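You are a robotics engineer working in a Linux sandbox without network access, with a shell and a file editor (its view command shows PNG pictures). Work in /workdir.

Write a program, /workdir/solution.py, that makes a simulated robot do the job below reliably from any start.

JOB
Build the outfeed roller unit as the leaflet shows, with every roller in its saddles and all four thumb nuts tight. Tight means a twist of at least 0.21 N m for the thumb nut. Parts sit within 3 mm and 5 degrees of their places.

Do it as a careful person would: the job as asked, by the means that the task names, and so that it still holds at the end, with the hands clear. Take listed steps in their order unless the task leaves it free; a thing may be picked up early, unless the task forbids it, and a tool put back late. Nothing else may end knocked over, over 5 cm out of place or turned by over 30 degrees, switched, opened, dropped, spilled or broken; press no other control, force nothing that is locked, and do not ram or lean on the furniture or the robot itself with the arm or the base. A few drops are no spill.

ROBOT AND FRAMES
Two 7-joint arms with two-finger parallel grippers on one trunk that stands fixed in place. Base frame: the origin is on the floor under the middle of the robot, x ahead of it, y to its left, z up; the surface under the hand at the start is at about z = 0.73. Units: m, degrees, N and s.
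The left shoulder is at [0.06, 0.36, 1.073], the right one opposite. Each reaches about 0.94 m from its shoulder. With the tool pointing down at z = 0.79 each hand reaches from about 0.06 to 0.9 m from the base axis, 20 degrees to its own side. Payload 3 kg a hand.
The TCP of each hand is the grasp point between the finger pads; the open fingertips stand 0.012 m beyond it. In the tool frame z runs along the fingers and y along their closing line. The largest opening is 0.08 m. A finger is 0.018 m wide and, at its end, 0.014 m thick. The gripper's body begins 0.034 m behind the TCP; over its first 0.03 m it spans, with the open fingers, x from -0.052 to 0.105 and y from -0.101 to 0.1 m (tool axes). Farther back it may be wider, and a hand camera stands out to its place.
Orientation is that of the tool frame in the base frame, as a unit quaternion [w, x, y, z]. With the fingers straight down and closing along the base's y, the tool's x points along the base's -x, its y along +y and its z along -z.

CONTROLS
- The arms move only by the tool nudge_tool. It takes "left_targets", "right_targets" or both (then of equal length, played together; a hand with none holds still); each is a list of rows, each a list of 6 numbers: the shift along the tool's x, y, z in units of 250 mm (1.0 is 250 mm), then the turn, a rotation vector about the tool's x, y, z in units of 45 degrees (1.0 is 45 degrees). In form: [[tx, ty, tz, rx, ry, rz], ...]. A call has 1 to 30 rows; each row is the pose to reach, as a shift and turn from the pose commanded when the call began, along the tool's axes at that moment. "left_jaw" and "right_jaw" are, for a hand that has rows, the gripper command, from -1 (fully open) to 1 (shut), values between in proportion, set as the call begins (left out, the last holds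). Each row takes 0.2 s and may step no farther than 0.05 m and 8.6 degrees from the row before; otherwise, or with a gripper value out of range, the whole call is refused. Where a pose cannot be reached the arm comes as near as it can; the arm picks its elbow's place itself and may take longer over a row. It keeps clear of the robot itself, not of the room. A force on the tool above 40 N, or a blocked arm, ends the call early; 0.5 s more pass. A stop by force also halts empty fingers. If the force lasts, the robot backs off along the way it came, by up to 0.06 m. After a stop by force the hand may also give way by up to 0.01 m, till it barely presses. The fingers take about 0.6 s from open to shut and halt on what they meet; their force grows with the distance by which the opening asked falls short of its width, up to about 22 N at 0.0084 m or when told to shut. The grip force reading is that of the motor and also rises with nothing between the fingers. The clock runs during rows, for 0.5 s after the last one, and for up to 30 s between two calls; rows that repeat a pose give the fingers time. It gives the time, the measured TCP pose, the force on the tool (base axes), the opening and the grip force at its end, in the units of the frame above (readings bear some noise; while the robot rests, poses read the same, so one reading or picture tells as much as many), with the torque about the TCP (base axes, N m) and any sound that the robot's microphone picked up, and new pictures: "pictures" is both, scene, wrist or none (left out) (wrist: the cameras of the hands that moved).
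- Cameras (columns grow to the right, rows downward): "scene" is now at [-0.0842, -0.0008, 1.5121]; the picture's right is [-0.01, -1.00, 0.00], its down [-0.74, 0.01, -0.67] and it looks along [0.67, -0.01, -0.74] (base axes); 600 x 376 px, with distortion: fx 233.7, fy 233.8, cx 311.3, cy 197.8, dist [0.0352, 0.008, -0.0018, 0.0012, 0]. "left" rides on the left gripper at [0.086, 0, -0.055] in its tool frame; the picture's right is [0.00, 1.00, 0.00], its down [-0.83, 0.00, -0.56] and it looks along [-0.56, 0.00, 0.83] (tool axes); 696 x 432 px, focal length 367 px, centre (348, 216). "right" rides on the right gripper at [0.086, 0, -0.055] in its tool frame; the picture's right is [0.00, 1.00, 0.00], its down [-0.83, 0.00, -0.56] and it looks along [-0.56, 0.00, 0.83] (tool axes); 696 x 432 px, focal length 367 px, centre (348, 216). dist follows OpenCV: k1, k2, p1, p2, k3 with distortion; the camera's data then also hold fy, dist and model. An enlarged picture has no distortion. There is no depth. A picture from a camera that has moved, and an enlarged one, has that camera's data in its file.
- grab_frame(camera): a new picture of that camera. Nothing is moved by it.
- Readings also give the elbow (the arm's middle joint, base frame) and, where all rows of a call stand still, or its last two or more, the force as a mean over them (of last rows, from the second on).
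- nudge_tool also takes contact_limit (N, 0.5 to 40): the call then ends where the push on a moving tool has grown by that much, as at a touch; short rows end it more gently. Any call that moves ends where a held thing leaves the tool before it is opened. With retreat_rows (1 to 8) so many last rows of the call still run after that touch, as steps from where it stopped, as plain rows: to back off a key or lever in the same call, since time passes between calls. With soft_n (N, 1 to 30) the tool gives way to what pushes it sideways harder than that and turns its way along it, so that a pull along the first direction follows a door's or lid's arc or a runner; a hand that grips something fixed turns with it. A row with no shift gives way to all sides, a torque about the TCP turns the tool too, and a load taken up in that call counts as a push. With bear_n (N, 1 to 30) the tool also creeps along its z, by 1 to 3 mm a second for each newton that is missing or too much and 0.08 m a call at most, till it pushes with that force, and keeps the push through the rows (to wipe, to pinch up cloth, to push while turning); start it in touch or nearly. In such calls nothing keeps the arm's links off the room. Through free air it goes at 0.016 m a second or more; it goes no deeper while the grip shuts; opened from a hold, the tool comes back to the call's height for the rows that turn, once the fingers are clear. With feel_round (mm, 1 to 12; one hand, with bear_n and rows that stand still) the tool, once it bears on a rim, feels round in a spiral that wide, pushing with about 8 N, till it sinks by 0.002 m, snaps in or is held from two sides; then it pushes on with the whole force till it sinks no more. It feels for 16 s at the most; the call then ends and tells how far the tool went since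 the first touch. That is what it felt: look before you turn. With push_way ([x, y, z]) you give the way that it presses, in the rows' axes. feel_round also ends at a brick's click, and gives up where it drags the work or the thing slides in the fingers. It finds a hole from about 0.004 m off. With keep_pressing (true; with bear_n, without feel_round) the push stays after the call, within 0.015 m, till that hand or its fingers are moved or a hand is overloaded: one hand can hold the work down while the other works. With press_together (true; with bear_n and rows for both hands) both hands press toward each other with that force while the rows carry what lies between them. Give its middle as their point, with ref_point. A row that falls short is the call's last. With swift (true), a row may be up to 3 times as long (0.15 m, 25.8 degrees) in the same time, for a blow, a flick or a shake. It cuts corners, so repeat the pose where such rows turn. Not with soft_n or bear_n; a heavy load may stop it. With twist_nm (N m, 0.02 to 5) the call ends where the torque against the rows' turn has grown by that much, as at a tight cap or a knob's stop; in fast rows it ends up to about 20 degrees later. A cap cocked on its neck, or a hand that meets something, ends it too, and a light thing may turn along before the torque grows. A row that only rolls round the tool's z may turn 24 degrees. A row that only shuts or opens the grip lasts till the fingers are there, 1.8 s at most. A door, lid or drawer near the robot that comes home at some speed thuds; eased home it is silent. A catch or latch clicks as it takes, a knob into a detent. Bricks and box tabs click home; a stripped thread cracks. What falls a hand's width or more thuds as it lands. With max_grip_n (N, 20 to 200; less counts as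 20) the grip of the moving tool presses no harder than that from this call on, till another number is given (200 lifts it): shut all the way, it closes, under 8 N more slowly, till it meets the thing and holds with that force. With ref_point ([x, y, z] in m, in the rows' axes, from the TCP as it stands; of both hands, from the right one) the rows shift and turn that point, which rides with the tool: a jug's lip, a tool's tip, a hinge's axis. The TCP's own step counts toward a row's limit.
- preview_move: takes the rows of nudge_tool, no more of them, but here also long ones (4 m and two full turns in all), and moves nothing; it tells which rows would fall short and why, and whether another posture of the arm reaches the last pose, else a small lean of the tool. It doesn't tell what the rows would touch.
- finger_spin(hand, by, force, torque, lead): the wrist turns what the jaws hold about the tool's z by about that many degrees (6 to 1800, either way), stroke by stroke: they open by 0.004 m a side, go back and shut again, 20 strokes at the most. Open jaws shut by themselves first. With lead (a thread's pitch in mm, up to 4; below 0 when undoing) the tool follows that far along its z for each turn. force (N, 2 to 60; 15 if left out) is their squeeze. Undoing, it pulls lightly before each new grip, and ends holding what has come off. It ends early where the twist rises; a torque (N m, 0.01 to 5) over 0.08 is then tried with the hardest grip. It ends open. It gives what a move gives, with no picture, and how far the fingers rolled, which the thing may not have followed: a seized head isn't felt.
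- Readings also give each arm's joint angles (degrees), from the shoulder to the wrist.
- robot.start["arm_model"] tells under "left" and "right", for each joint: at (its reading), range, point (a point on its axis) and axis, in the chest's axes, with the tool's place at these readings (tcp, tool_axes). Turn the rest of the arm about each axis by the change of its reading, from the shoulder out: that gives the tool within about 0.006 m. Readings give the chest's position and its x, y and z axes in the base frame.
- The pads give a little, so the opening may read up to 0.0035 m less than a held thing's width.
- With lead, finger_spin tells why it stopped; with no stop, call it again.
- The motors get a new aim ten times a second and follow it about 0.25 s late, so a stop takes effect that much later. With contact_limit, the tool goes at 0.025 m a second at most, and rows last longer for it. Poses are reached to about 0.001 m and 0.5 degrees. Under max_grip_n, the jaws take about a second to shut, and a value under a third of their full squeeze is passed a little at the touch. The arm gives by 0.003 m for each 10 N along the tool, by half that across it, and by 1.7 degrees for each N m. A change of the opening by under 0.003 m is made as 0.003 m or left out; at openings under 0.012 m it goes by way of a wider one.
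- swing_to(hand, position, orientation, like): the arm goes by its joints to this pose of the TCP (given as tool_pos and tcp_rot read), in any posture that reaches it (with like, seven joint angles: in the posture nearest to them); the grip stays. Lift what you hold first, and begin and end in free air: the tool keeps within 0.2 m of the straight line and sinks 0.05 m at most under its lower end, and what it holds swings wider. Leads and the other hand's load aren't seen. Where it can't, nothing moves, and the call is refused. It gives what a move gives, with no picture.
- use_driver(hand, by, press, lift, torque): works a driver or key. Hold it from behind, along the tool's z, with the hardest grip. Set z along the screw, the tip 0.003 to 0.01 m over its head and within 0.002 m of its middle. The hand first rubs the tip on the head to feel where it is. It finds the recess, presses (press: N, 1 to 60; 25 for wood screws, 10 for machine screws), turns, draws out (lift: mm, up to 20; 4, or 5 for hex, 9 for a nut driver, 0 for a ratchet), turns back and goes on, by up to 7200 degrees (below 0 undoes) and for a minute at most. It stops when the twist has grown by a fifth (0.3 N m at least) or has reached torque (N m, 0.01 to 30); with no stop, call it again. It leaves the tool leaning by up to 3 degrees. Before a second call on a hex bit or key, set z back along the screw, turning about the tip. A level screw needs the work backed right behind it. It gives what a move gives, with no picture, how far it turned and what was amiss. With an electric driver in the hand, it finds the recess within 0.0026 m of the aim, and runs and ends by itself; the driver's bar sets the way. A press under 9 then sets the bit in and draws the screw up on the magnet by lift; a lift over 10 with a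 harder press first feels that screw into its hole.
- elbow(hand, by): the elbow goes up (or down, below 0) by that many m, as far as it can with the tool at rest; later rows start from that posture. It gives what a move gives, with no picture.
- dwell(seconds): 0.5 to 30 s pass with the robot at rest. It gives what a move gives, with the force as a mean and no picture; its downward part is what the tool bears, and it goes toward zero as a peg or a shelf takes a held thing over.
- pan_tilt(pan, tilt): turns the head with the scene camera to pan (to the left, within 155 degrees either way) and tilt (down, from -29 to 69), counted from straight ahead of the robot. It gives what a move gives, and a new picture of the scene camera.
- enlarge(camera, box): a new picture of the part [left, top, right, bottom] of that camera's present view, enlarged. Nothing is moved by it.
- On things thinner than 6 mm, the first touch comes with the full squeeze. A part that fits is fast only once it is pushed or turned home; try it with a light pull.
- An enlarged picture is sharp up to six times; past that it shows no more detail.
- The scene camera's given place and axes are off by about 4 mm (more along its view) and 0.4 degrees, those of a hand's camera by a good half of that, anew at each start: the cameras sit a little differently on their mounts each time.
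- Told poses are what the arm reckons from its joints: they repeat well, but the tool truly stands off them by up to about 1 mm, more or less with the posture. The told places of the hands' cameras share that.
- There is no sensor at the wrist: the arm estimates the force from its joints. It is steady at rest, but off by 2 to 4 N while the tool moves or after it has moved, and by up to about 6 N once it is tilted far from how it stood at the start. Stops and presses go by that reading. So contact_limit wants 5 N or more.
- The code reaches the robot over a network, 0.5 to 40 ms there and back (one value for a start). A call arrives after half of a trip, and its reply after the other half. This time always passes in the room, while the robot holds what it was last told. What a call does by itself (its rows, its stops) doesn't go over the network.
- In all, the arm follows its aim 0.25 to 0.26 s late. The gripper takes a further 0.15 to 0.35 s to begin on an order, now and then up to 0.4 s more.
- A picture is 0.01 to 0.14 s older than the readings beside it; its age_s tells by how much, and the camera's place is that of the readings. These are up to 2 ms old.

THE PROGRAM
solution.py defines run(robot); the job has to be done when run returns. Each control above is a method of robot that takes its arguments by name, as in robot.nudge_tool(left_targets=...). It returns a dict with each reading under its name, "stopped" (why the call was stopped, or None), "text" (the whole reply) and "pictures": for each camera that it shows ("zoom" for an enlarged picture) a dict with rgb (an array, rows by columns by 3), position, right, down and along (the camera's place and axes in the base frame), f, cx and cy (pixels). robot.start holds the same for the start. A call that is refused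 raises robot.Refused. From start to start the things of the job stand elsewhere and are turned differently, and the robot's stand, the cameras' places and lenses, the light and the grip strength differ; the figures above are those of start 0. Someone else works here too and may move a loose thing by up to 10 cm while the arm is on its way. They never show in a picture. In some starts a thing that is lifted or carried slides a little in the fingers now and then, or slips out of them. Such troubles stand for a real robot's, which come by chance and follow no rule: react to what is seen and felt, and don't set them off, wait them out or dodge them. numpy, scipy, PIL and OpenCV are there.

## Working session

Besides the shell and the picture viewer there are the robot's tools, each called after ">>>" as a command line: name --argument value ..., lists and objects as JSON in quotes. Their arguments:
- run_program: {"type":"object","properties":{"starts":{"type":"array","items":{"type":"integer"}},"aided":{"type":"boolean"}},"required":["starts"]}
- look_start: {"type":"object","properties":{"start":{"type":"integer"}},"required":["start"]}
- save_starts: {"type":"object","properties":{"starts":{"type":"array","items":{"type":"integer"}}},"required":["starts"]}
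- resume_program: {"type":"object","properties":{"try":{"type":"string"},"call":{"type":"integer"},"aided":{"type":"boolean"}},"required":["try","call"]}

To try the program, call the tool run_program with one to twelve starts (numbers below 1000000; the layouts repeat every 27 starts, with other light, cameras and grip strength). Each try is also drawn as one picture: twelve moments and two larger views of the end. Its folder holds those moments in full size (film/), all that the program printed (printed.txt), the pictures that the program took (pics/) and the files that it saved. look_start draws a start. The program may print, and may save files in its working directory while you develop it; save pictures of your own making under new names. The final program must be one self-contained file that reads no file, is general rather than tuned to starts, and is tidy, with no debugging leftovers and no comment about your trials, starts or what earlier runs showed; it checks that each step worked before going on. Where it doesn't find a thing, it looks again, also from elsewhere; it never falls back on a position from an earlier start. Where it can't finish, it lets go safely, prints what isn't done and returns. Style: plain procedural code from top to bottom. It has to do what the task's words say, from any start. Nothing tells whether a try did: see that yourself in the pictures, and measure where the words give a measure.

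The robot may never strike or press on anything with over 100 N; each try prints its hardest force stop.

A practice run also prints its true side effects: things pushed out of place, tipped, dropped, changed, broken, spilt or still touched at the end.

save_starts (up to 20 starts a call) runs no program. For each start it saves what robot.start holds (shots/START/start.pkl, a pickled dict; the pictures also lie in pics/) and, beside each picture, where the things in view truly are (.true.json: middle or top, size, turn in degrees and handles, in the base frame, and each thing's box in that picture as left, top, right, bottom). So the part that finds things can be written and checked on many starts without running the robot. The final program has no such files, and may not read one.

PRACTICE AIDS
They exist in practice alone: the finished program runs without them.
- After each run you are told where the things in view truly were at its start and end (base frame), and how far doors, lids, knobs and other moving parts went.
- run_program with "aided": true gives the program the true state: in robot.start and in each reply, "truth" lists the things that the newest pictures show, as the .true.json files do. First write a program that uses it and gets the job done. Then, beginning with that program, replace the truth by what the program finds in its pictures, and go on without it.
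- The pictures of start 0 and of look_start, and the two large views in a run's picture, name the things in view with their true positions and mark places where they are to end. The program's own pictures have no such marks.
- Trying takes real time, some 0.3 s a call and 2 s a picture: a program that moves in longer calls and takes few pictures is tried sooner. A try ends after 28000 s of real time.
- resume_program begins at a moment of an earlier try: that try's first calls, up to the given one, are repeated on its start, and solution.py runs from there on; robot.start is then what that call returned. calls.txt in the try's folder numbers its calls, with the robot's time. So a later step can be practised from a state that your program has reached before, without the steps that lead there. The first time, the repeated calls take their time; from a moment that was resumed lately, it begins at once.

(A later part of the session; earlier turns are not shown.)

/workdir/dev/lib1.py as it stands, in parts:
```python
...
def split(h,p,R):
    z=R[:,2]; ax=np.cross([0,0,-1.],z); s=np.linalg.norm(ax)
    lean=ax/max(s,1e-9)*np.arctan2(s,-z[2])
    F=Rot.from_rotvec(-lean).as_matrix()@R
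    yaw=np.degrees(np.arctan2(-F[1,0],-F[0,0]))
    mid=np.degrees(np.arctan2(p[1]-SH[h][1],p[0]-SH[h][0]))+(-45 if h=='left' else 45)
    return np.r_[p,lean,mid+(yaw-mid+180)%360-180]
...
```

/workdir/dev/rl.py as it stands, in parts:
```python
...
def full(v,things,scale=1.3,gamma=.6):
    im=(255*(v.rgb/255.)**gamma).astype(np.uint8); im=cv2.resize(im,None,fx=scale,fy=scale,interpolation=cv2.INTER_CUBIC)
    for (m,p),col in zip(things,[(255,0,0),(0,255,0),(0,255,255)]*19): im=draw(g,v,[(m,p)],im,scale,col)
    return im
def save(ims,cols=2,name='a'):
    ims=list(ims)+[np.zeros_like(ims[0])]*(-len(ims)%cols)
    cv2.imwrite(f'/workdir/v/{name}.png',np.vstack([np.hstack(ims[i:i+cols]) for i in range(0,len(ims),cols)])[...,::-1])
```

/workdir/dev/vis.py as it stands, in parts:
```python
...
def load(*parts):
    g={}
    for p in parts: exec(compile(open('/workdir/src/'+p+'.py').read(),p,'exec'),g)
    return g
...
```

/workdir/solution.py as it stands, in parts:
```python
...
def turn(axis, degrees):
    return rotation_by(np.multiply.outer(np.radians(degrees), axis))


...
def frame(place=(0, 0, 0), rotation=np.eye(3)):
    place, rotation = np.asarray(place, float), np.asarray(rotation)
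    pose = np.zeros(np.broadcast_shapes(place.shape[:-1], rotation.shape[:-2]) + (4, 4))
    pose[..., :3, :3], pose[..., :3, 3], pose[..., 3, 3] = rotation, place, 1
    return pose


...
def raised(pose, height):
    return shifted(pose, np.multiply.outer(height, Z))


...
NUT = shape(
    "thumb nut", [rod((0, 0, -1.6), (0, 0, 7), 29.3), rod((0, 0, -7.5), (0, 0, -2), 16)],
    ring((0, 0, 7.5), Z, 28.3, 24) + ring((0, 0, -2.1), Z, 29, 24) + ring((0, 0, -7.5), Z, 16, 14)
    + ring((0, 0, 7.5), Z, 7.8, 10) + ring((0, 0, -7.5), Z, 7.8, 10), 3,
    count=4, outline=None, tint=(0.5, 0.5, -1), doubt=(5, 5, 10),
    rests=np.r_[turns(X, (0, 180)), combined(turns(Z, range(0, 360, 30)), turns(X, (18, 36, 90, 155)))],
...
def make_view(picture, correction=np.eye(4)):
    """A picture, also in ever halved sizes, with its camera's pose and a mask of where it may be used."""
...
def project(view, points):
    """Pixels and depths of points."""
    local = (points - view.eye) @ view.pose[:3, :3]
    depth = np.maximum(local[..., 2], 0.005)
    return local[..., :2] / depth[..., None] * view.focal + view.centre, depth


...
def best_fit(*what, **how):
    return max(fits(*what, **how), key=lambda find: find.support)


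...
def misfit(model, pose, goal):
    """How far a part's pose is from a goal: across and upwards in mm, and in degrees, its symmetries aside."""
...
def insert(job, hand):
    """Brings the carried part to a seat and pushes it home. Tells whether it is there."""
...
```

>>> run_program --starts '[26,176,177,178,179,180,181,182,183,184,185,186]'

```text
start 26: the program ran to its end; ended at 1847 s after 1022 calls; force stops 0; side effects: none; picture: runs/040_start26/film.png
truly, at the start (base frame, m): side rail middle [0.531, -0.04, 0.756], turned -90.0 degrees; keeper strip middle [0.66, -0.352, 0.753], turned 0.0 degrees; side rail middle [0.805, -0.04, 0.756], turned -90.0 degrees; keeper strip middle [0.66, -0.407, 0.753], turned 0.0 degrees; nylon saddle middle [0.491, -0.043, 0.75], turned 175.0 degrees; nylon saddle middle [0.647, -0.223, 0.75], turned 81.0 degrees; nylon saddle middle [0.461, 0.04, 0.738], turned -48.0 degrees; nylon saddle middle [0.663, -0.272, 0.75], turned -74.0 degrees; nylon saddle middle [0.87, -0.071, 0.742], turned -15.0 degrees; nylon saddle middle [0.526, -0.303, 0.75], turned 65.0 degrees; nylon saddle middle [0.517, -0.246, 0.75], turned 89.0 degrees; nylon saddle middle [0.682, -0.452, 0.745], turned 115.0 degrees; steel roller middle [0.481, 0.301, 0.757], turned -3.0 degrees; steel roller middle [0.605, 0.241, 0.759], turned 0.0 degrees; steel roller middle [0.675, 0.241, 0.759], turned 0.0 degrees; steel roller middle [0.795, 0.263, 0.757], turned 115.0 degrees
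truly, at the end (base frame, m): side rail middle [0.589, -0.042, 0.774], turned 91.0 degrees; keeper strip middle [0.589, -0.041, 0.795], turned 90.0 degrees; side rail middle [0.737, -0.041, 0.774], turned -89.0 degrees; keeper strip middle [0.737, -0.04, 0.795], turned 91.0 degrees; nylon saddle middle [0.737, -0.072, 0.78], turned 91.0 degrees; nylon saddle middle [0.59, -0.073, 0.78], turned 91.0 degrees; nylon saddle middle [0.737, -0.01, 0.78], turned -89.0 degrees; nylon saddle middle [0.738, -0.134, 0.78], turned 90.0 degrees; nylon saddle middle [0.591, -0.135, 0.78], turned 91.0 degrees; nylon saddle middle [0.736, 0.052, 0.78], turned -89.0 degrees; steel roller middle [0.664, -0.134, 0.785], turned -89.0 degrees; steel roller middle [0.663, 0.052, 0.785], turned -90.0 degrees; steel roller middle [0.663, -0.072, 0.785], turned 91.0 degrees; steel roller middle [0.663, -0.011, 0.785], turned 91.0 degrees; thumb nut middle [0.736, 0.088, 0.807], turned 120.0 degrees; thumb nut middle [0.739, -0.168, 0.807], turned -152.0 degrees
The roller unit is built and its thumb nuts are tight.

start 176: the program ran to its end; ended at 1812 s after 960 calls; force stops 0; side effects: none; picture: runs/040_start176/film.png
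truly, at the start (base frame, m): side rail middle [0.481, -0.04, 0.756], turned -90.0 degrees; keeper strip middle [0.61, -0.352, 0.753], turned 0.0 degrees; side rail middle [0.755, -0.04, 0.756], turned -90.0 degrees; keeper strip middle [0.61, -0.407, 0.753], turned 0.0 degrees; nylon saddle middle [0.646, -0.454, 0.741], turned -172.0 degrees; nylon saddle middle [0.612, -0.274, 0.75], turned 12.0 degrees; nylon saddle middle [0.411, 0.028, 0.738], turned -136.0 degrees; nylon saddle middle [0.78, -0.361, 0.75], turned 108.0 degrees; nylon saddle middle [0.574, -0.456, 0.745], turned 117.0 degrees; nylon saddle middle [0.441, -0.171, 0.75], turned 176.0 degrees; nylon saddle middle [0.609, -0.234, 0.75], turned 124.0 degrees; nylon saddle middle [0.44, -0.113, 0.75], turned -98.0 degrees; steel roller middle [0.485, 0.241, 0.759], turned 0.0 degrees; steel roller middle [0.555, 0.241, 0.759], turned 0.0 degrees; steel roller middle [0.625, 0.241, 0.759], turned 0.0 degrees; steel roller middle [0.739, 0.308, 0.757], turned 167.0 degrees
truly, at the end (base frame, m): side rail middle [0.542, -0.041, 0.774], turned -90.0 degrees; keeper strip middle [0.69, -0.042, 0.795], turned 90.0 degrees; side rail middle [0.691, -0.042, 0.774], turned -90.0 degrees; keeper strip middle [0.542, -0.042, 0.795], turned 90.0 degrees; nylon saddle middle [0.542, 0.052, 0.78], turned -90.0 degrees; nylon saddle middle [0.542, -0.072, 0.78], turned -90.0 degrees; nylon saddle middle [0.691, -0.011, 0.78], turned 90.0 degrees; nylon saddle middle [0.691, 0.051, 0.78], turned -90.0 degrees; nylon saddle middle [0.691, -0.136, 0.78], turned -90.0 degrees; nylon saddle middle [0.691, -0.073, 0.78], turned 90.0 degrees; nylon saddle middle [0.542, -0.134, 0.78], turned -90.0 degrees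; nylon saddle middle [0.541, -0.01, 0.78], turned 90.0 degrees; steel roller middle [0.618, -0.073, 0.785], turned -90.0 degrees; steel roller middle [0.618, -0.011, 0.785], turned -90.0 degrees; steel roller middle [0.617, -0.135, 0.785], turned -91.0 degrees; steel roller middle [0.617, 0.052, 0.785], turned -90.0 degrees
The roller unit is built and its thumb nuts are tight.

start 177: the program ran to its end; ended at 1636 s after 856 calls; force stops 0; side effects: none; picture: runs/040_start177/film.png
truly, at the start (base frame, m): side rail middle [0.581, -0.09, 0.756], turned -90.0 degrees; keeper strip middle [0.71, -0.402, 0.753], turned 0.0 degrees; side rail middle [0.855, -0.09, 0.756], turned -90.0 degrees; keeper strip middle [0.71, -0.457, 0.753], turned 0.0 degrees; nylon saddle middle [0.538, -0.447, 0.75], turned 143.0 degrees; nylon saddle middle [0.67, -0.305, 0.75], turned -2.0 degrees; nylon saddle middle [0.519, -0.087, 0.746], turned -137.0 degrees; nylon saddle middle [0.84, -0.341, 0.75], turned -39.0 degrees; nylon saddle middle [0.781, -0.501, 0.741], turned 7.0 degrees; nylon saddle middle [0.534, -0.14, 0.75], turned 48.0 degrees; nylon saddle middle [0.643, -0.355, 0.75], turned 13.0 degrees; nylon saddle middle [0.79, -0.283, 0.75], turned -15.0 degrees; steel roller middle [0.585, 0.191, 0.759], turned 0.0 degrees; steel roller middle [0.655, 0.191, 0.759], turned 0.0 degrees; steel roller middle [0.725, 0.191, 0.759], turned 0.0 degrees; steel roller middle [0.829, 0.153, 0.757], turned -136.0 degrees
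truly, at the end (base frame, m): side rail middle [0.64, -0.09, 0.774], turned -89.0 degrees; keeper strip middle [0.787, -0.088, 0.795], turned 91.0 degrees; side rail middle [0.787, -0.088, 0.774], turned -89.0 degrees; keeper strip middle [0.64, -0.09, 0.795], turned 91.0 degrees; nylon saddle middle [0.64, -0.121, 0.78], turned 91.0 degrees; nylon saddle middle [0.786, 0.005, 0.78], turned 90.0 degrees; nylon saddle middle [0.64, -0.059, 0.78], turned 91.0 degrees; nylon saddle middle [0.787, -0.057, 0.78], turned -89.0 degrees; nylon saddle middle [0.641, -0.183, 0.78], turned 91.0 degrees; steel roller middle [0.716, -0.182, 0.785], turned -89.0 degrees; steel roller middle [0.714, -0.12, 0.785], turned -89.0 degrees; steel roller middle [0.713, -0.059, 0.785], turned 91.0 degrees; steel roller middle [0.713, 0.004, 0.785], turned -89.0 degrees; thumb nut middle [0.638, 0.038, 0.807], turned -77.0 degrees; thumb nut middle [0.79, -0.216, 0.807], turned -37.0 degrees; thumb nut middle [0.642, -0.218, 0.807], turned 44.0 degrees
The roller unit is built and its thumb nuts are tight.

start 178: the program ran to its end; ended at 1594 s after 852 calls; force stops 0; side effects: none; picture: runs/040_start178/film.png
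truly, at the start (base frame, m): side rail middle [0.481, 0.06, 0.756], turned -90.0 degrees; keeper strip middle [0.61, -0.252, 0.753], turned 0.0 degrees; side rail middle [0.755, 0.06, 0.756], turned -90.0 degrees; keeper strip middle [0.61, -0.307, 0.753], turned 0.0 degrees; nylon saddle middle [0.412, -0.01, 0.741], turned -93.0 degrees; nylon saddle middle [0.439, -0.081, 0.75], turned 123.0 degrees; nylon saddle middle [0.44, -0.352, 0.745], turned -90.0 degrees; nylon saddle middle [0.637, -0.363, 0.738], turned 157.0 degrees; nylon saddle middle [0.537, -0.359, 0.741], turned 70.0 degrees; nylon saddle middle [0.619, -0.152, 0.75], turned -88.0 degrees; nylon saddle middle [0.575, -0.137, 0.75], turned 5.0 degrees; nylon saddle middle [0.417, -0.208, 0.745], turned -32.0 degrees; steel roller middle [0.445, 0.346, 0.757], turned -178.0 degrees; steel roller middle [0.555, 0.341, 0.759], turned 0.0 degrees; steel roller middle [0.625, 0.341, 0.759], turned 0.0 degrees; steel roller middle [0.783, 0.369, 0.757], turned -49.0 degrees
truly, at the end (base frame, m): side rail middle [0.689, 0.059, 0.774], turned -89.0 degrees; keeper strip middle [0.689, 0.059, 0.795], turned 91.0 degrees; side rail middle [0.542, 0.056, 0.774], turned -89.0 degrees; keeper strip middle [0.541, 0.058, 0.795], turned 91.0 degrees; nylon saddle middle [0.69, 0.027, 0.78], turned -89.0 degrees; nylon saddle middle [0.691, -0.034, 0.78], turned -89.0 degrees; nylon saddle middle [0.688, 0.151, 0.78], turned 91.0 degrees; nylon saddle middle [0.689, 0.089, 0.78], turned -90.0 degrees; nylon saddle middle [0.543, -0.036, 0.78], turned -89.0 degrees; steel roller middle [0.614, 0.15, 0.785], turned -89.0 degrees; steel roller middle [0.617, -0.035, 0.785], turned 91.0 degrees; steel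 roller middle [0.616, 0.088, 0.785], turned 90.0 degrees; steel roller middle [0.616, 0.027, 0.785], turned -90.0 degrees; thumb nut middle [0.69, -0.069, 0.807], turned -19.0 degrees; thumb nut middle [0.542, -0.071, 0.807], turned -22.0 degrees; thumb nut middle [0.54, 0.185, 0.807], turned 179.0 degrees
The roller unit is built and its thumb nuts are tight.

start 179: the program ran to its end; ended at 1690 s after 904 calls; force stops 0; side effects: none; picture: runs/040_start179/film.png
truly, at the start (base frame, m): side rail middle [0.481, -0.04, 0.756], turned -90.0 degrees; keeper strip middle [0.61, -0.352, 0.753], turned 0.0 degrees; side rail middle [0.755, -0.04, 0.756], turned -90.0 degrees; keeper strip middle [0.61, -0.407, 0.753], turned 0.0 degrees; nylon saddle middle [0.407, -0.367, 0.738], turned -117.0 degrees; nylon saddle middle [0.416, -0.327, 0.741], turned -65.0 degrees; nylon saddle middle [0.439, -0.104, 0.75], turned 74.0 degrees; nylon saddle middle [0.818, -0.149, 0.738], turned -76.0 degrees; nylon saddle middle [0.615, -0.245, 0.75], turned 141.0 degrees; nylon saddle middle [0.486, -0.276, 0.75], turned 56.0 degrees; nylon saddle middle [0.8, -0.196, 0.741], turned 84.0 degrees; nylon saddle middle [0.621, -0.293, 0.75], turned -90.0 degrees; steel roller middle [0.485, 0.241, 0.759], turned 0.0 degrees; steel roller middle [0.555, 0.241, 0.759], turned 0.0 degrees; steel roller middle [0.625, 0.241, 0.759], turned 0.0 degrees; steel roller middle [0.768, 0.293, 0.757], turned 178.0 degrees
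truly, at the end (base frame, m): side rail middle [0.546, -0.04, 0.774], turned -91.0 degrees; keeper strip middle [0.695, -0.041, 0.795], turned -91.0 degrees; side rail middle [0.694, -0.041, 0.774], turned -90.0 degrees; keeper strip middle [0.547, -0.04, 0.795], turned 89.0 degrees; nylon saddle middle [0.545, -0.133, 0.78], turned -91.0 degrees; nylon saddle middle [0.693, -0.134, 0.78], turned -91.0 degrees; nylon saddle middle [0.546, -0.009, 0.78], turned 89.0 degrees; nylon saddle middle [0.546, -0.071, 0.78], turned 89.0 degrees; nylon saddle middle [0.694, -0.011, 0.78], turned 90.0 degrees; nylon saddle middle [0.694, -0.072, 0.78], turned -91.0 degrees; nylon saddle middle [0.547, 0.053, 0.78], turned -91.0 degrees; steel roller middle [0.621, 0.053, 0.785], turned 89.0 degrees; steel roller middle [0.621, -0.01, 0.785], turned 89.0 degrees; steel roller middle [0.619, -0.072, 0.785], turned 90.0 degrees; steel roller middle [0.619, -0.133, 0.785], turned -90.0 degrees; thumb nut middle [0.547, 0.089, 0.807], turned 69.0 degrees
The roller unit is built and its thumb nuts are tight.

start 180: the program ran to its end; ended at 1669 s after 929 calls; force stops 0; side effects: none; picture: runs/040_start180/film.png
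truly, at the start (base frame, m): side rail middle [0.481, -0.09, 0.756], turned -90.0 degrees; keeper strip middle [0.61, -0.402, 0.753], turned 0.0 degrees; side rail middle [0.743, -0.04, 0.756], turned -87.0 degrees; keeper strip middle [0.61, -0.457, 0.753], turned 0.0 degrees; nylon saddle middle [0.416, -0.287, 0.741], turned 173.0 degrees; nylon saddle middle [0.413, -0.35, 0.741], turned 78.0 degrees; nylon saddle middle [0.573, -0.281, 0.75], turned -165.0 degrees; nylon saddle middle [0.588, -0.338, 0.75], turned 34.0 degrees; nylon saddle middle [0.81, -0.415, 0.738], turned 119.0 degrees; nylon saddle middle [0.417, -0.22, 0.745], turned 144.0 degrees; nylon saddle middle [0.483, -0.333, 0.75], turned 78.0 degrees; nylon saddle middle [0.432, -0.451, 0.75], turned 85.0 degrees; steel roller middle [0.463, 0.2, 0.758], turned -164.0 degrees; steel roller middle [0.554, 0.191, 0.759], turned 0.0 degrees; steel roller middle [0.624, 0.191, 0.759], turned 0.0 degrees; steel roller middle [0.76, 0.25, 0.757], turned -58.0 degrees
truly, at the end (base frame, m): side rail middle [0.539, -0.092, 0.774], turned -91.0 degrees; keeper strip middle [0.54, -0.092, 0.795], turned 89.0 degrees; side rail middle [0.688, -0.094, 0.774], turned -91.0 degrees; keeper strip middle [0.688, -0.094, 0.795], turned 89.0 degrees; nylon saddle middle [0.686, -0.187, 0.78], turned 89.0 degrees; nylon saddle middle [0.54, -0.061, 0.78], turned -91.0 degrees; nylon saddle middle [0.688, -0.125, 0.78], turned -91.0 degrees; nylon saddle middle [0.537, -0.184, 0.78], turned -91.0 degrees; nylon saddle middle [0.538, -0.123, 0.78], turned 89.0 degrees; nylon saddle middle [0.688, -0.063, 0.78], turned 89.0 degrees; nylon saddle middle [0.54, 0.001, 0.78], turned 89.0 degrees; steel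 roller middle [0.614, 0.0, 0.785], turned -91.0 degrees; steel roller middle [0.614, -0.061, 0.785], turned -91.0 degrees; steel roller middle [0.614, -0.124, 0.785], turned -91.0 degrees; steel roller middle [0.61, -0.186, 0.785], turned -91.0 degrees; thumb nut middle [0.542, 0.037, 0.807], turned -10.0 degrees
The roller unit is built and its thumb nuts are tight.

start 181: the program ran to its end; ended at 1746 s after 910 calls; force stops 0; side effects: none; picture: runs/040_start181/film.png
truly, at the start (base frame, m): side rail middle [0.581, 0.06, 0.756], turned -90.0 degrees; keeper strip middle [0.71, -0.252, 0.753], turned 0.0 degrees; side rail middle [0.855, 0.06, 0.756], turned -90.0 degrees; keeper strip middle [0.71, -0.307, 0.753], turned 0.0 degrees; nylon saddle middle [0.566, -0.197, 0.75], turned 77.0 degrees; nylon saddle middle [0.535, 0.096, 0.75], turned 41.0 degrees; nylon saddle middle [0.513, -0.188, 0.741], turned 13.0 degrees; nylon saddle middle [0.51, -0.074, 0.741], turned -131.0 degrees; nylon saddle middle [0.617, -0.149, 0.75], turned 152.0 degrees; nylon saddle middle [0.699, -0.205, 0.75], turned -167.0 degrees; nylon saddle middle [0.512, -0.008, 0.741], turned -85.0 degrees; nylon saddle middle [0.908, -0.239, 0.741], turned 85.0 degrees; steel roller middle [0.585, 0.341, 0.759], turned 0.0 degrees; steel roller middle [0.655, 0.341, 0.759], turned 0.0 degrees; steel roller middle [0.725, 0.341, 0.759], turned 0.0 degrees; steel roller middle [0.872, 0.364, 0.757], turned -161.0 degrees
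truly, at the end (base frame, m): side rail middle [0.643, 0.06, 0.774], turned -90.0 degrees; keeper strip middle [0.643, 0.06, 0.795], turned 90.0 degrees; side rail middle [0.791, 0.06, 0.774], turned 90.0 degrees; keeper strip middle [0.79, 0.059, 0.795], turned 90.0 degrees; nylon saddle middle [0.643, -0.033, 0.78], turned 90.0 degrees; nylon saddle middle [0.791, 0.152, 0.78], turned 90.0 degrees; nylon saddle middle [0.791, 0.029, 0.78], turned -90.0 degrees; nylon saddle middle [0.791, 0.091, 0.78], turned -90.0 degrees; nylon saddle middle [0.791, -0.033, 0.78], turned -90.0 degrees; steel roller middle [0.716, -0.033, 0.785], turned 90.0 degrees; steel roller middle [0.718, 0.029, 0.785], turned -90.0 degrees; steel roller middle [0.717, 0.091, 0.785], turned 90.0 degrees; steel roller middle [0.716, 0.152, 0.785], turned -90.0 degrees; thumb nut middle [0.79, -0.068, 0.807], turned 3.0 degrees; thumb nut middle [0.642, -0.068, 0.807], turned -32.0 degrees; thumb nut middle [0.642, 0.188, 0.807], turned 22.0 degrees
The roller unit is built and its thumb nuts are tight.

start 182: the program ran to its end; ended at 1772 s after 969 calls; force stops 0; side effects: none; picture: runs/040_start182/film.png
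truly, at the start (base frame, m): side rail middle [0.481, -0.04, 0.756], turned -90.0 degrees; keeper strip middle [0.61, -0.352, 0.753], turned 0.0 degrees; side rail middle [0.766, 0.108, 0.756], turned -94.0 degrees; keeper strip middle [0.61, -0.407, 0.753], turned 0.0 degrees; nylon saddle middle [0.505, -0.255, 0.75], turned -90.0 degrees; nylon saddle middle [0.42, -0.04, 0.746], turned -37.0 degrees; nylon saddle middle [0.418, -0.309, 0.745], turned -1.0 degrees; nylon saddle middle [0.57, -0.239, 0.75], turned -34.0 degrees; nylon saddle middle [0.413, -0.27, 0.741], turned -161.0 degrees; nylon saddle middle [0.737, -0.252, 0.75], turned -51.0 degrees; nylon saddle middle [0.814, -0.138, 0.738], turned 88.0 degrees; nylon saddle middle [0.786, -0.201, 0.75], turned 71.0 degrees; steel roller middle [0.485, 0.241, 0.759], turned 0.0 degrees; steel roller middle [0.555, 0.241, 0.759], turned 0.0 degrees; steel roller middle [0.625, 0.241, 0.759], turned 0.0 degrees; steel roller middle [0.695, 0.241, 0.759], turned 0.0 degrees
truly, at the end (base frame, m): side rail middle [0.545, -0.041, 0.774], turned -90.0 degrees; keeper strip middle [0.545, -0.041, 0.795], turned -90.0 degrees; side rail middle [0.693, -0.043, 0.774], turned -90.0 degrees; keeper strip middle [0.693, -0.043, 0.795], turned 90.0 degrees; nylon saddle middle [0.544, -0.133, 0.78], turned -90.0 degrees; nylon saddle middle [0.546, -0.01, 0.78], turned 90.0 degrees; nylon saddle middle [0.546, 0.052, 0.78], turned 90.0 degrees; nylon saddle middle [0.693, -0.012, 0.78], turned -91.0 degrees; nylon saddle middle [0.694, 0.05, 0.78], turned -90.0 degrees; nylon saddle middle [0.693, -0.135, 0.78], turned -90.0 degrees; nylon saddle middle [0.545, -0.071, 0.78], turned -91.0 degrees; nylon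 saddle middle [0.693, -0.073, 0.78], turned 89.0 degrees; steel roller middle [0.62, -0.01, 0.785], turned 89.0 degrees; steel roller middle [0.619, -0.072, 0.785], turned -90.0 degrees; steel roller middle [0.618, -0.134, 0.785], turned -91.0 degrees; steel roller middle [0.619, 0.051, 0.785], turned 89.0 degrees
The roller unit is built and its thumb nuts are tight.

start 183: the program ran to its end; ended at 1889 s after 1016 calls; force stops 0; side effects: none; picture: runs/040_start183/film.png
truly, at the start (base frame, m): side rail middle [0.431, -0.04, 0.756], turned -90.0 degrees; keeper strip middle [0.56, -0.352, 0.753], turned 0.0 degrees; side rail middle [0.705, -0.04, 0.756], turned -90.0 degrees; keeper strip middle [0.56, -0.407, 0.753], turned 0.0 degrees; nylon saddle middle [0.363, 0.028, 0.741], turned -4.0 degrees; nylon saddle middle [0.423, -0.251, 0.75], turned 7.0 degrees; nylon saddle middle [0.761, -0.1, 0.738], turned 50.0 degrees; nylon saddle middle [0.367, -0.306, 0.741], turned 96.0 degrees; nylon saddle middle [0.764, -0.198, 0.738], turned 53.0 degrees; nylon saddle middle [0.417, -0.214, 0.75], turned -167.0 degrees; nylon saddle middle [0.596, -0.288, 0.75], turned -155.0 degrees; nylon saddle middle [0.367, -0.233, 0.745], turned -35.0 degrees; steel roller middle [0.435, 0.241, 0.759], turned 0.0 degrees; steel roller middle [0.505, 0.241, 0.759], turned 0.0 degrees; steel roller middle [0.575, 0.241, 0.759], turned 0.0 degrees; steel roller middle [0.694, 0.254, 0.757], turned -45.0 degrees
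truly, at the end (base frame, m): side rail middle [0.48, -0.034, 0.774], turned -91.0 degrees; keeper strip middle [0.629, -0.036, 0.795], turned 89.0 degrees; side rail middle [0.63, -0.036, 0.774], turned -91.0 degrees; keeper strip middle [0.481, -0.035, 0.795], turned 89.0 degrees; nylon saddle middle [0.481, -0.003, 0.78], turned -91.0 degrees; nylon saddle middle [0.631, -0.006, 0.78], turned 89.0 degrees; nylon saddle middle [0.48, -0.065, 0.78], turned -91.0 degrees; nylon saddle middle [0.628, -0.129, 0.78], turned 89.0 degrees; nylon saddle middle [0.482, 0.059, 0.78], turned -91.0 degrees; nylon saddle middle [0.63, -0.068, 0.78], turned -91.0 degrees; nylon saddle middle [0.479, -0.127, 0.78], turned -91.0 degrees; nylon saddle middle [0.632, 0.057, 0.78], turned -91.0 degrees; steel roller middle [0.556, -0.067, 0.785], turned -91.0 degrees; steel roller middle [0.556, 0.058, 0.785], turned 89.0 degrees; steel roller middle [0.555, -0.129, 0.785], turned -91.0 degrees; steel roller middle [0.555, -0.004, 0.785], turned 89.0 degrees
The roller unit is built and its thumb nuts are tight.

start 184: the program ran to its end; ended at 1500 s after 772 calls; force stops 0; side effects: none; picture: runs/040_start184/film.png
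truly, at the start (base frame, m): side rail middle [0.466, 0.012, 0.756], turned -93.0 degrees; keeper strip middle [0.61, -0.252, 0.753], turned 0.0 degrees; side rail middle [0.755, 0.06, 0.756], turned -90.0 degrees; keeper strip middle [0.61, -0.307, 0.753], turned 0.0 degrees; nylon saddle middle [0.403, -0.071, 0.738], turned -120.0 degrees; nylon saddle middle [0.683, -0.196, 0.75], turned -100.0 degrees; nylon saddle middle [0.415, -0.259, 0.741], turned -19.0 degrees; nylon saddle middle [0.623, -0.154, 0.75], turned 90.0 degrees; nylon saddle middle [0.444, -0.171, 0.75], turned 106.0 degrees; nylon saddle middle [0.805, -0.236, 0.745], turned -168.0 degrees; nylon saddle middle [0.783, -0.174, 0.75], turned 99.0 degrees; nylon saddle middle [0.566, -0.355, 0.741], turned -5.0 degrees; steel roller middle [0.453, 0.357, 0.757], turned 14.0 degrees; steel roller middle [0.555, 0.341, 0.759], turned 0.0 degrees; steel roller middle [0.625, 0.341, 0.759], turned 0.0 degrees; steel roller middle [0.783, 0.38, 0.757], turned -173.0 degrees
truly, at the end (base frame, m): side rail middle [0.691, 0.058, 0.774], turned -89.0 degrees; keeper strip middle [0.543, 0.056, 0.795], turned 91.0 degrees; side rail middle [0.544, 0.056, 0.774], turned -89.0 degrees; keeper strip middle [0.691, 0.059, 0.795], turned 91.0 degrees; nylon saddle middle [0.691, 0.027, 0.78], turned -89.0 degrees; nylon saddle middle [0.692, -0.035, 0.78], turned 91.0 degrees; nylon saddle middle [0.545, -0.036, 0.78], turned -89.0 degrees; nylon saddle middle [0.691, 0.089, 0.78], turned 91.0 degrees; nylon saddle middle [0.69, 0.151, 0.78], turned 91.0 degrees; steel roller middle [0.618, 0.026, 0.785], turned 90.0 degrees; steel roller middle [0.617, 0.15, 0.785], turned 91.0 degrees; steel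 roller middle [0.619, -0.035, 0.785], turned 91.0 degrees; steel roller middle [0.618, 0.088, 0.785], turned -89.0 degrees; thumb nut middle [0.541, 0.185, 0.807], turned -81.0 degrees; thumb nut middle [0.689, 0.187, 0.807], turned 38.0 degrees; thumb nut middle [0.692, -0.069, 0.807], turned 31.0 degrees
The roller unit is built and its thumb nuts are tight.

start 185: the program ran to its end; ended at 2116 s after 1185 calls; force stops 0; side effects: none; picture: runs/040_start185/film.png
truly, at the start (base frame, m): side rail middle [0.531, 0.01, 0.756], turned -90.0 degrees; keeper strip middle [0.66, -0.302, 0.753], turned 0.0 degrees; side rail middle [0.805, 0.01, 0.756], turned -90.0 degrees; keeper strip middle [0.66, -0.357, 0.753], turned 0.0 degrees; nylon saddle middle [0.461, 0.146, 0.738], turned 83.0 degrees; nylon saddle middle [0.707, -0.254, 0.75], turned -84.0 degrees; nylon saddle middle [0.456, -0.268, 0.742], turned -32.0 degrees; nylon saddle middle [0.552, -0.22, 0.75], turned 117.0 degrees; nylon saddle middle [0.488, -0.326, 0.75], turned 92.0 degrees; nylon saddle middle [0.485, 0.035, 0.75], turned 114.0 degrees; nylon saddle middle [0.461, -0.073, 0.742], turned 4.0 degrees; nylon saddle middle [0.592, -0.41, 0.741], turned -158.0 degrees; steel roller middle [0.535, 0.291, 0.759], turned 0.0 degrees; steel roller middle [0.605, 0.291, 0.759], turned 0.0 degrees; steel roller middle [0.675, 0.291, 0.759], turned 0.0 degrees; steel roller middle [0.788, 0.339, 0.757], turned 174.0 degrees
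truly, at the end (base frame, m): side rail middle [0.592, 0.007, 0.774], turned -90.0 degrees; keeper strip middle [0.739, 0.007, 0.795], turned 90.0 degrees; side rail middle [0.739, 0.007, 0.774], turned 90.0 degrees; keeper strip middle [0.592, 0.007, 0.795], turned 90.0 degrees; nylon saddle middle [0.739, -0.023, 0.78], turned 91.0 degrees; nylon saddle middle [0.739, 0.039, 0.78], turned -90.0 degrees; nylon saddle middle [0.739, 0.1, 0.78], turned 90.0 degrees; nylon saddle middle [0.591, -0.086, 0.78], turned 90.0 degrees; nylon saddle middle [0.738, -0.086, 0.78], turned -90.0 degrees; steel roller middle [0.665, -0.024, 0.785], turned 91.0 degrees; steel roller middle [0.665, -0.086, 0.785], turned 90.0 degrees; steel roller middle [0.666, 0.101, 0.785], turned 90.0 degrees; steel roller middle [0.665, 0.038, 0.785], turned -90.0 degrees; thumb nut middle [0.591, 0.136, 0.807], turned -129.0 degrees; thumb nut middle [0.591, -0.12, 0.807], turned -152.0 degrees; thumb nut middle [0.739, -0.12, 0.807], turned -93.0 degrees
The roller unit is built and its thumb nuts are tight.

start 186: the program ran to its end; ended at 1562 s after 810 calls; force stops 0; side effects: none; picture: runs/040_start186/film.png
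truly, at the start (base frame, m): side rail middle [0.481, 0.01, 0.756], turned -90.0 degrees; keeper strip middle [0.61, -0.302, 0.753], turned 0.0 degrees; side rail middle [0.755, 0.01, 0.756], turned -90.0 degrees; keeper strip middle [0.61, -0.357, 0.753], turned 0.0 degrees; nylon saddle middle [0.413, 0.118, 0.741], turned 122.0 degrees; nylon saddle middle [0.634, -0.262, 0.75], turned 127.0 degrees; nylon saddle middle [0.416, 0.07, 0.741], turned 4.0 degrees; nylon saddle middle [0.442, -0.359, 0.75], turned 71.0 degrees; nylon saddle middle [0.492, -0.177, 0.75], turned -134.0 degrees; nylon saddle middle [0.411, -0.187, 0.741], turned -95.0 degrees; nylon saddle middle [0.413, -0.287, 0.741], turned -95.0 degrees; nylon saddle middle [0.586, -0.23, 0.75], turned -125.0 degrees; steel roller middle [0.485, 0.291, 0.759], turned 0.0 degrees; steel roller middle [0.555, 0.291, 0.759], turned 0.0 degrees; steel roller middle [0.625, 0.291, 0.759], turned 0.0 degrees; steel roller middle [0.733, 0.385, 0.757], turned 54.0 degrees
truly, at the end (base frame, m): side rail middle [0.544, 0.01, 0.774], turned -90.0 degrees; keeper strip middle [0.543, 0.009, 0.795], turned 90.0 degrees; side rail middle [0.691, 0.009, 0.774], turned -90.0 degrees; keeper strip middle [0.691, 0.009, 0.795], turned 90.0 degrees; nylon saddle middle [0.691, -0.022, 0.78], turned -91.0 degrees; nylon saddle middle [0.691, -0.084, 0.78], turned 90.0 degrees; nylon saddle middle [0.692, 0.102, 0.78], turned 90.0 degrees; nylon saddle middle [0.692, 0.04, 0.78], turned -90.0 degrees; nylon saddle middle [0.544, -0.084, 0.78], turned -90.0 degrees; steel roller middle [0.618, 0.04, 0.785], turned 90.0 degrees; steel roller middle [0.618, -0.022, 0.785], turned 89.0 degrees; steel roller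 middle [0.618, 0.102, 0.785], turned 90.0 degrees; steel roller middle [0.617, -0.083, 0.785], turned 90.0 degrees; thumb nut middle [0.543, -0.118, 0.807], turned -4.0 degrees; thumb nut middle [0.691, -0.119, 0.807], turned -102.0 degrees; thumb nut middle [0.544, 0.138, 0.807], turned 167.0 degrees
The roller unit is built and its thumb nuts are tight.
```

```bash
cd /workdir && cp solution.py dev/solution_040.py && ls runs/040_start26 runs/040_start26/film | head -40 && head -5 runs/040_start26/calls.txt | cut -c1-300 && for r in $(ls runs | grep ^040); do echo "$r: $(cat runs/$r/printed.txt | tr '\n' ' ')"; done
```

```text
runs/040_start26:
calls.txt
film
film.png
pics
printed.txt
solution.py

runs/040_start26/film:
00_0s.png
01_32s.png
02_112s.png
03_158s.png
04_246s.png
05_342s.png
06_525s.png
07_719s.png
08_985s.png
09_1240s.png
10_1570s.png
11_1847s.png
1 2.1 s swing_to
2 3.1 s nudge_tool
3 3.1 s enlarge
4 3.2 s enlarge
5 3.2 s enlarge
040_start176: The roller unit is built and its thumb nuts are tight. 
040_start177: The roller unit is built and its thumb nuts are tight. 
040_start178: The roller unit is built and its thumb nuts are tight. 
040_start179: The roller unit is built and its thumb nuts are tight. 
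040_start180: The roller unit is built and its thumb nuts are tight. 
040_start181: The roller unit is built and its thumb nuts are tight. 
040_start182: The roller unit is built and its thumb nuts are tight. 
040_start183: The roller unit is built and its thumb nuts are tight. 
040_start184: The roller unit is built and its thumb nuts are tight. 
040_start185: The roller unit is built and its thumb nuts are tight. 
040_start186: The roller unit is built and its thumb nuts are tight. 
040_start26: The roller unit is built and its thumb nuts are tight. 
```

View /workdir/runs/040_start26/film.png

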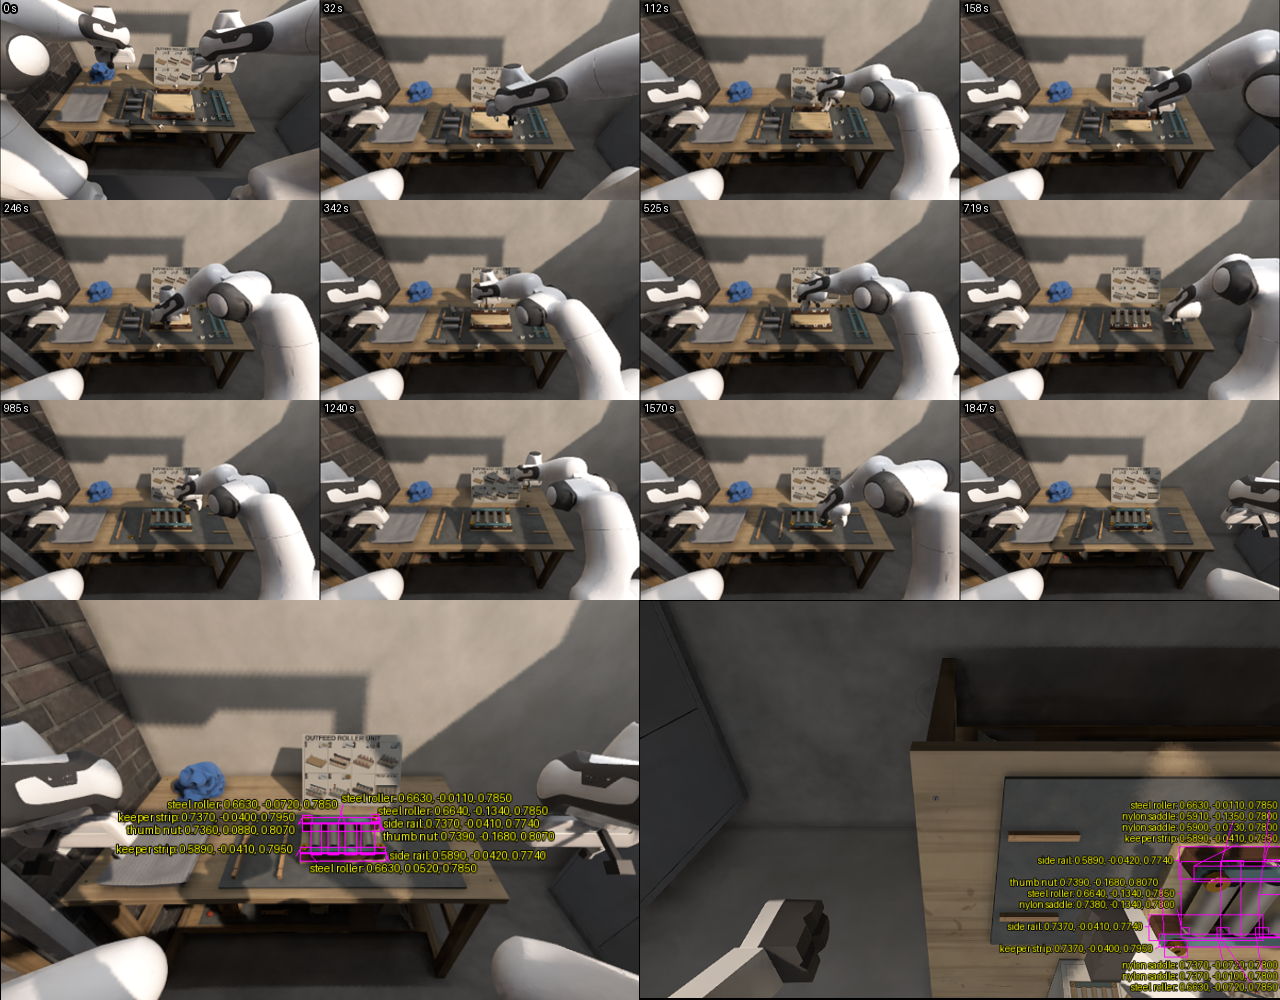

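```bash
cd /workdir && cat runs/040_start*/calls.txt | sed -E 's/^[0-9]+ [0-9.]+ s //' | sed -E 's/[0-9]+(\.[0-9]+)?/N/g' | sort | uniq -c | sort -rn | cut -c1-260 | head -30; ls runs/040_start26/pics | tail -8; ls runs/040_start26/pics | wc -l
```

```text
   6392 nudge_tool
   2700 grab_frame
   1134 swing_to
    820 enlarge
    121 finger_spin
     12 pan_tilt
978_right.json
978_right.png
992_right.json
992_right.png
994_right.json
994_right.png
998_right.json
998_right.png
624
```

```bash
cd /workdir && cat runs/040_start26/pics/998_right.json | cut -c1-600; echo; ls runs/040_start26/pics | grep -c png; ls runs/040_start185/pics | grep png | sed 's/_.*//' | sort -n | tail -3; grep -c grab_frame runs/040_start185/calls.txt; ls runs/040_start185/pics | grep -c -E '(left|right).png'; tail -30 runs/040_start26/calls.txt
```

```text
{"position": [0.7335, -0.4051, 0.8773], "right": [-0.0005, 1.0, -0.0085], "down": [0.7487, 0.006, 0.663], "along": [0.663, -0.0061, -0.7486], "f": 366.6, "cx": 348.0, "cy": 216.0, "age_s": 0.046}

312
1230
1244
1246
289
291
992 1793.4 s grab_frame
993 1794.8 s nudge_tool
994 1794.9 s grab_frame
995 1799.1 s swing_to
996 1800.7 s nudge_tool
997 1802.5 s nudge_tool
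998 1817.3 s finger_spin
999 1819.0 s nudge_tool
1000 1820.5 s nudge_tool
1001 1820.6 s grab_frame
1002 1822.0 s nudge_tool
1003 1822.0 s grab_frame
1004 1825.4 s swing_to
1005 1826.5 s nudge_tool
1006 1828.2 s nudge_tool
1007 1829.4 s nudge_tool
1008 1830.5 s nudge_tool
1009 1831.7 s nudge_tool
1010 1832.8 s nudge_tool
1011 1834.0 s nudge_tool
1012 1835.1 s nudge_tool
1013 1836.3 s nudge_tool
1014 1837.2 s nudge_tool
1015 1838.2 s nudge_tool
1016 1839.5 s nudge_tool
1017 1839.6 s grab_frame
1018 1841.0 s nudge_tool
1019 1841.0 s grab_frame
1020 1845.8 s swing_to
1021 1846.8 s nudge_tool
```

```bash
cd /workdir && cat > /tmp/endcheck.py <<'EOF'
import sys, glob, json, os, numpy as np, cv2
from PIL import Image
sys.path.insert(0,'/workdir')
import solution as S
run=sys.argv[1]
# unit middles and turns, from the truth told at the end of each try
units=json.load(open(sys.argv[2]))
rows=[]
for st,(x,y,yaw) in units.items():
    d=f'runs/{run}_start{st}/pics'
    files=sorted([f for f in glob.glob(d+'/*.png') if f.endswith(('left.png','right.png'))], key=lambda f:int(os.path.basename(f).split('_')[0]))
    base=S.frame((x,y,0.757),S.turn(S.Z,yaw))
    tiles=[]; info=[]
    for seat in S.NUT.seats:
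        goal=base@seat
        got=[]
        for f in files[::-1]:
            m=json.load(open(f[:-4]+'.json'))
            eye=np.array(m['position'])
            if np.linalg.norm(eye-goal[:3,3])>0.2: continue
            m['rgb']=np.array(Image.open(f).convert('RGB'))
            v=S.make_view(m)
            px,dep=S.project(v,goal[None,:3,3])
            if not (60<px[0,0]<636 and 60<px[0,1]<372): continue
            got.append((v,px[0],dep[0]))
            if len(got)==2: break
        v,px,dep=got[0]
        r=int(0.032*v.focal/dep)
        c=cv2.getRectSubPix(v.levels[0],(2*r,2*r),(float(px[0]),float(px[1])))
        c=cv2.resize(c,(150,150),interpolation=cv2.INTER_AREA)
        c=np.uint8(255*(c/255.)**0.7)
        tiles.append(c)
        f=S.best_fit([g[0] for g in got],S.NUT,[goal,S.raised(goal,0.004),S.raised(goal,0.008)])
        info.append('%4.1f/%4.1f/%3.1f(%2d)'%(*S.misfit(S.NUT,f.pose,goal),100*f.support))
    row=np.hstack(tiles); cv2.putText(row,st,(3,16),0,0.6,(255,255,0),2)
    rows.append(row); print(st,*info)
h=len(rows)//2
Image.fromarray(np.hstack([np.vstack(rows[:h]),np.full((150*h,12,3),255,np.uint8),np.vstack(rows[h:])])).save('v/end_nuts.png')
EOF
cat > /tmp/u040.json <<'EOF'
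{"26":[0.663,-0.041,90.7],"176":[0.6165,-0.042,90],"177":[0.7135,-0.089,91],"178":[0.6155,0.058,90.7],"179":[0.620,-0.0405,89.5],"180":[0.6135,-0.093,89],
"181":[0.717,0.06,90],"182":[0.619,-0.042,89.7],"183":[0.555,-0.035,89],"184":[0.6175,0.057,91],"185":[0.6655,0.007,90.2],"186":[0.6175,0.0095,90]}
EOF
python3 /tmp/endcheck.py 040 /tmp/u040.json
```

```text
26  3.7/-0.9/2.6(53)  4.3/-0.9/2.8(77)  0.4/ 1.3/1.7(75)  2.4/-0.6/0.4(53)
176  3.2/-0.9/3.0(77)  2.9/-1.0/2.6(77)  2.0/ 5.8/8.6(44)  4.0/-1.6/1.4(73)
177  3.6/ 1.3/2.1(79)  1.0/ 1.9/3.0(79)  2.1/-1.0/2.9(74)  3.0/ 6.9/5.2(38)
178  2.8/ 6.1/1.9(74)  0.8/ 5.2/1.2(62)  2.3/ 0.8/0.9(79)  4.6/ 3.2/3.1(70)
179  3.7/-3.7/4.8(57)  2.0/ 0.5/2.5(72)  0.6/-0.9/2.9(72)  2.7/-0.1/0.8(82)
180  4.6/-1.9/1.9(78)  2.9/-1.8/2.3(75)  2.7/-1.9/2.2(74)  3.4/-2.2/1.0(77)
181  1.4/ 3.7/3.1(74)  3.0/ 1.8/0.8(67)  1.9/ 2.3/2.3(77)  2.1/ 2.7/1.8(62)
182  3.3/-0.0/1.6(72)  4.5/-1.1/1.6(68)  3.4/-0.3/1.5(67)  3.9/-0.6/2.4(72)
183  0.4/ 2.2/2.1(75)  0.3/ 1.6/2.5(67)  0.6/ 1.8/1.8(71)  0.7/ 1.9/2.3(74)
184  0.6/ 0.4/2.0(75)  1.0/ 2.7/4.9(55)  4.1/-0.6/1.9(75)  4.9/13.9/16.3(33)
185  2.4/-1.6/1.5(75)  4.1/-0.8/0.9(70)  1.7/ 2.1/1.8(71)  1.5/ 4.3/2.1(63)
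186  2.9/-2.8/0.9(76)  2.5/-2.6/1.2(52)  6.2/ 3.0/1.9(75)  2.7/-0.8/9.9(40)
```

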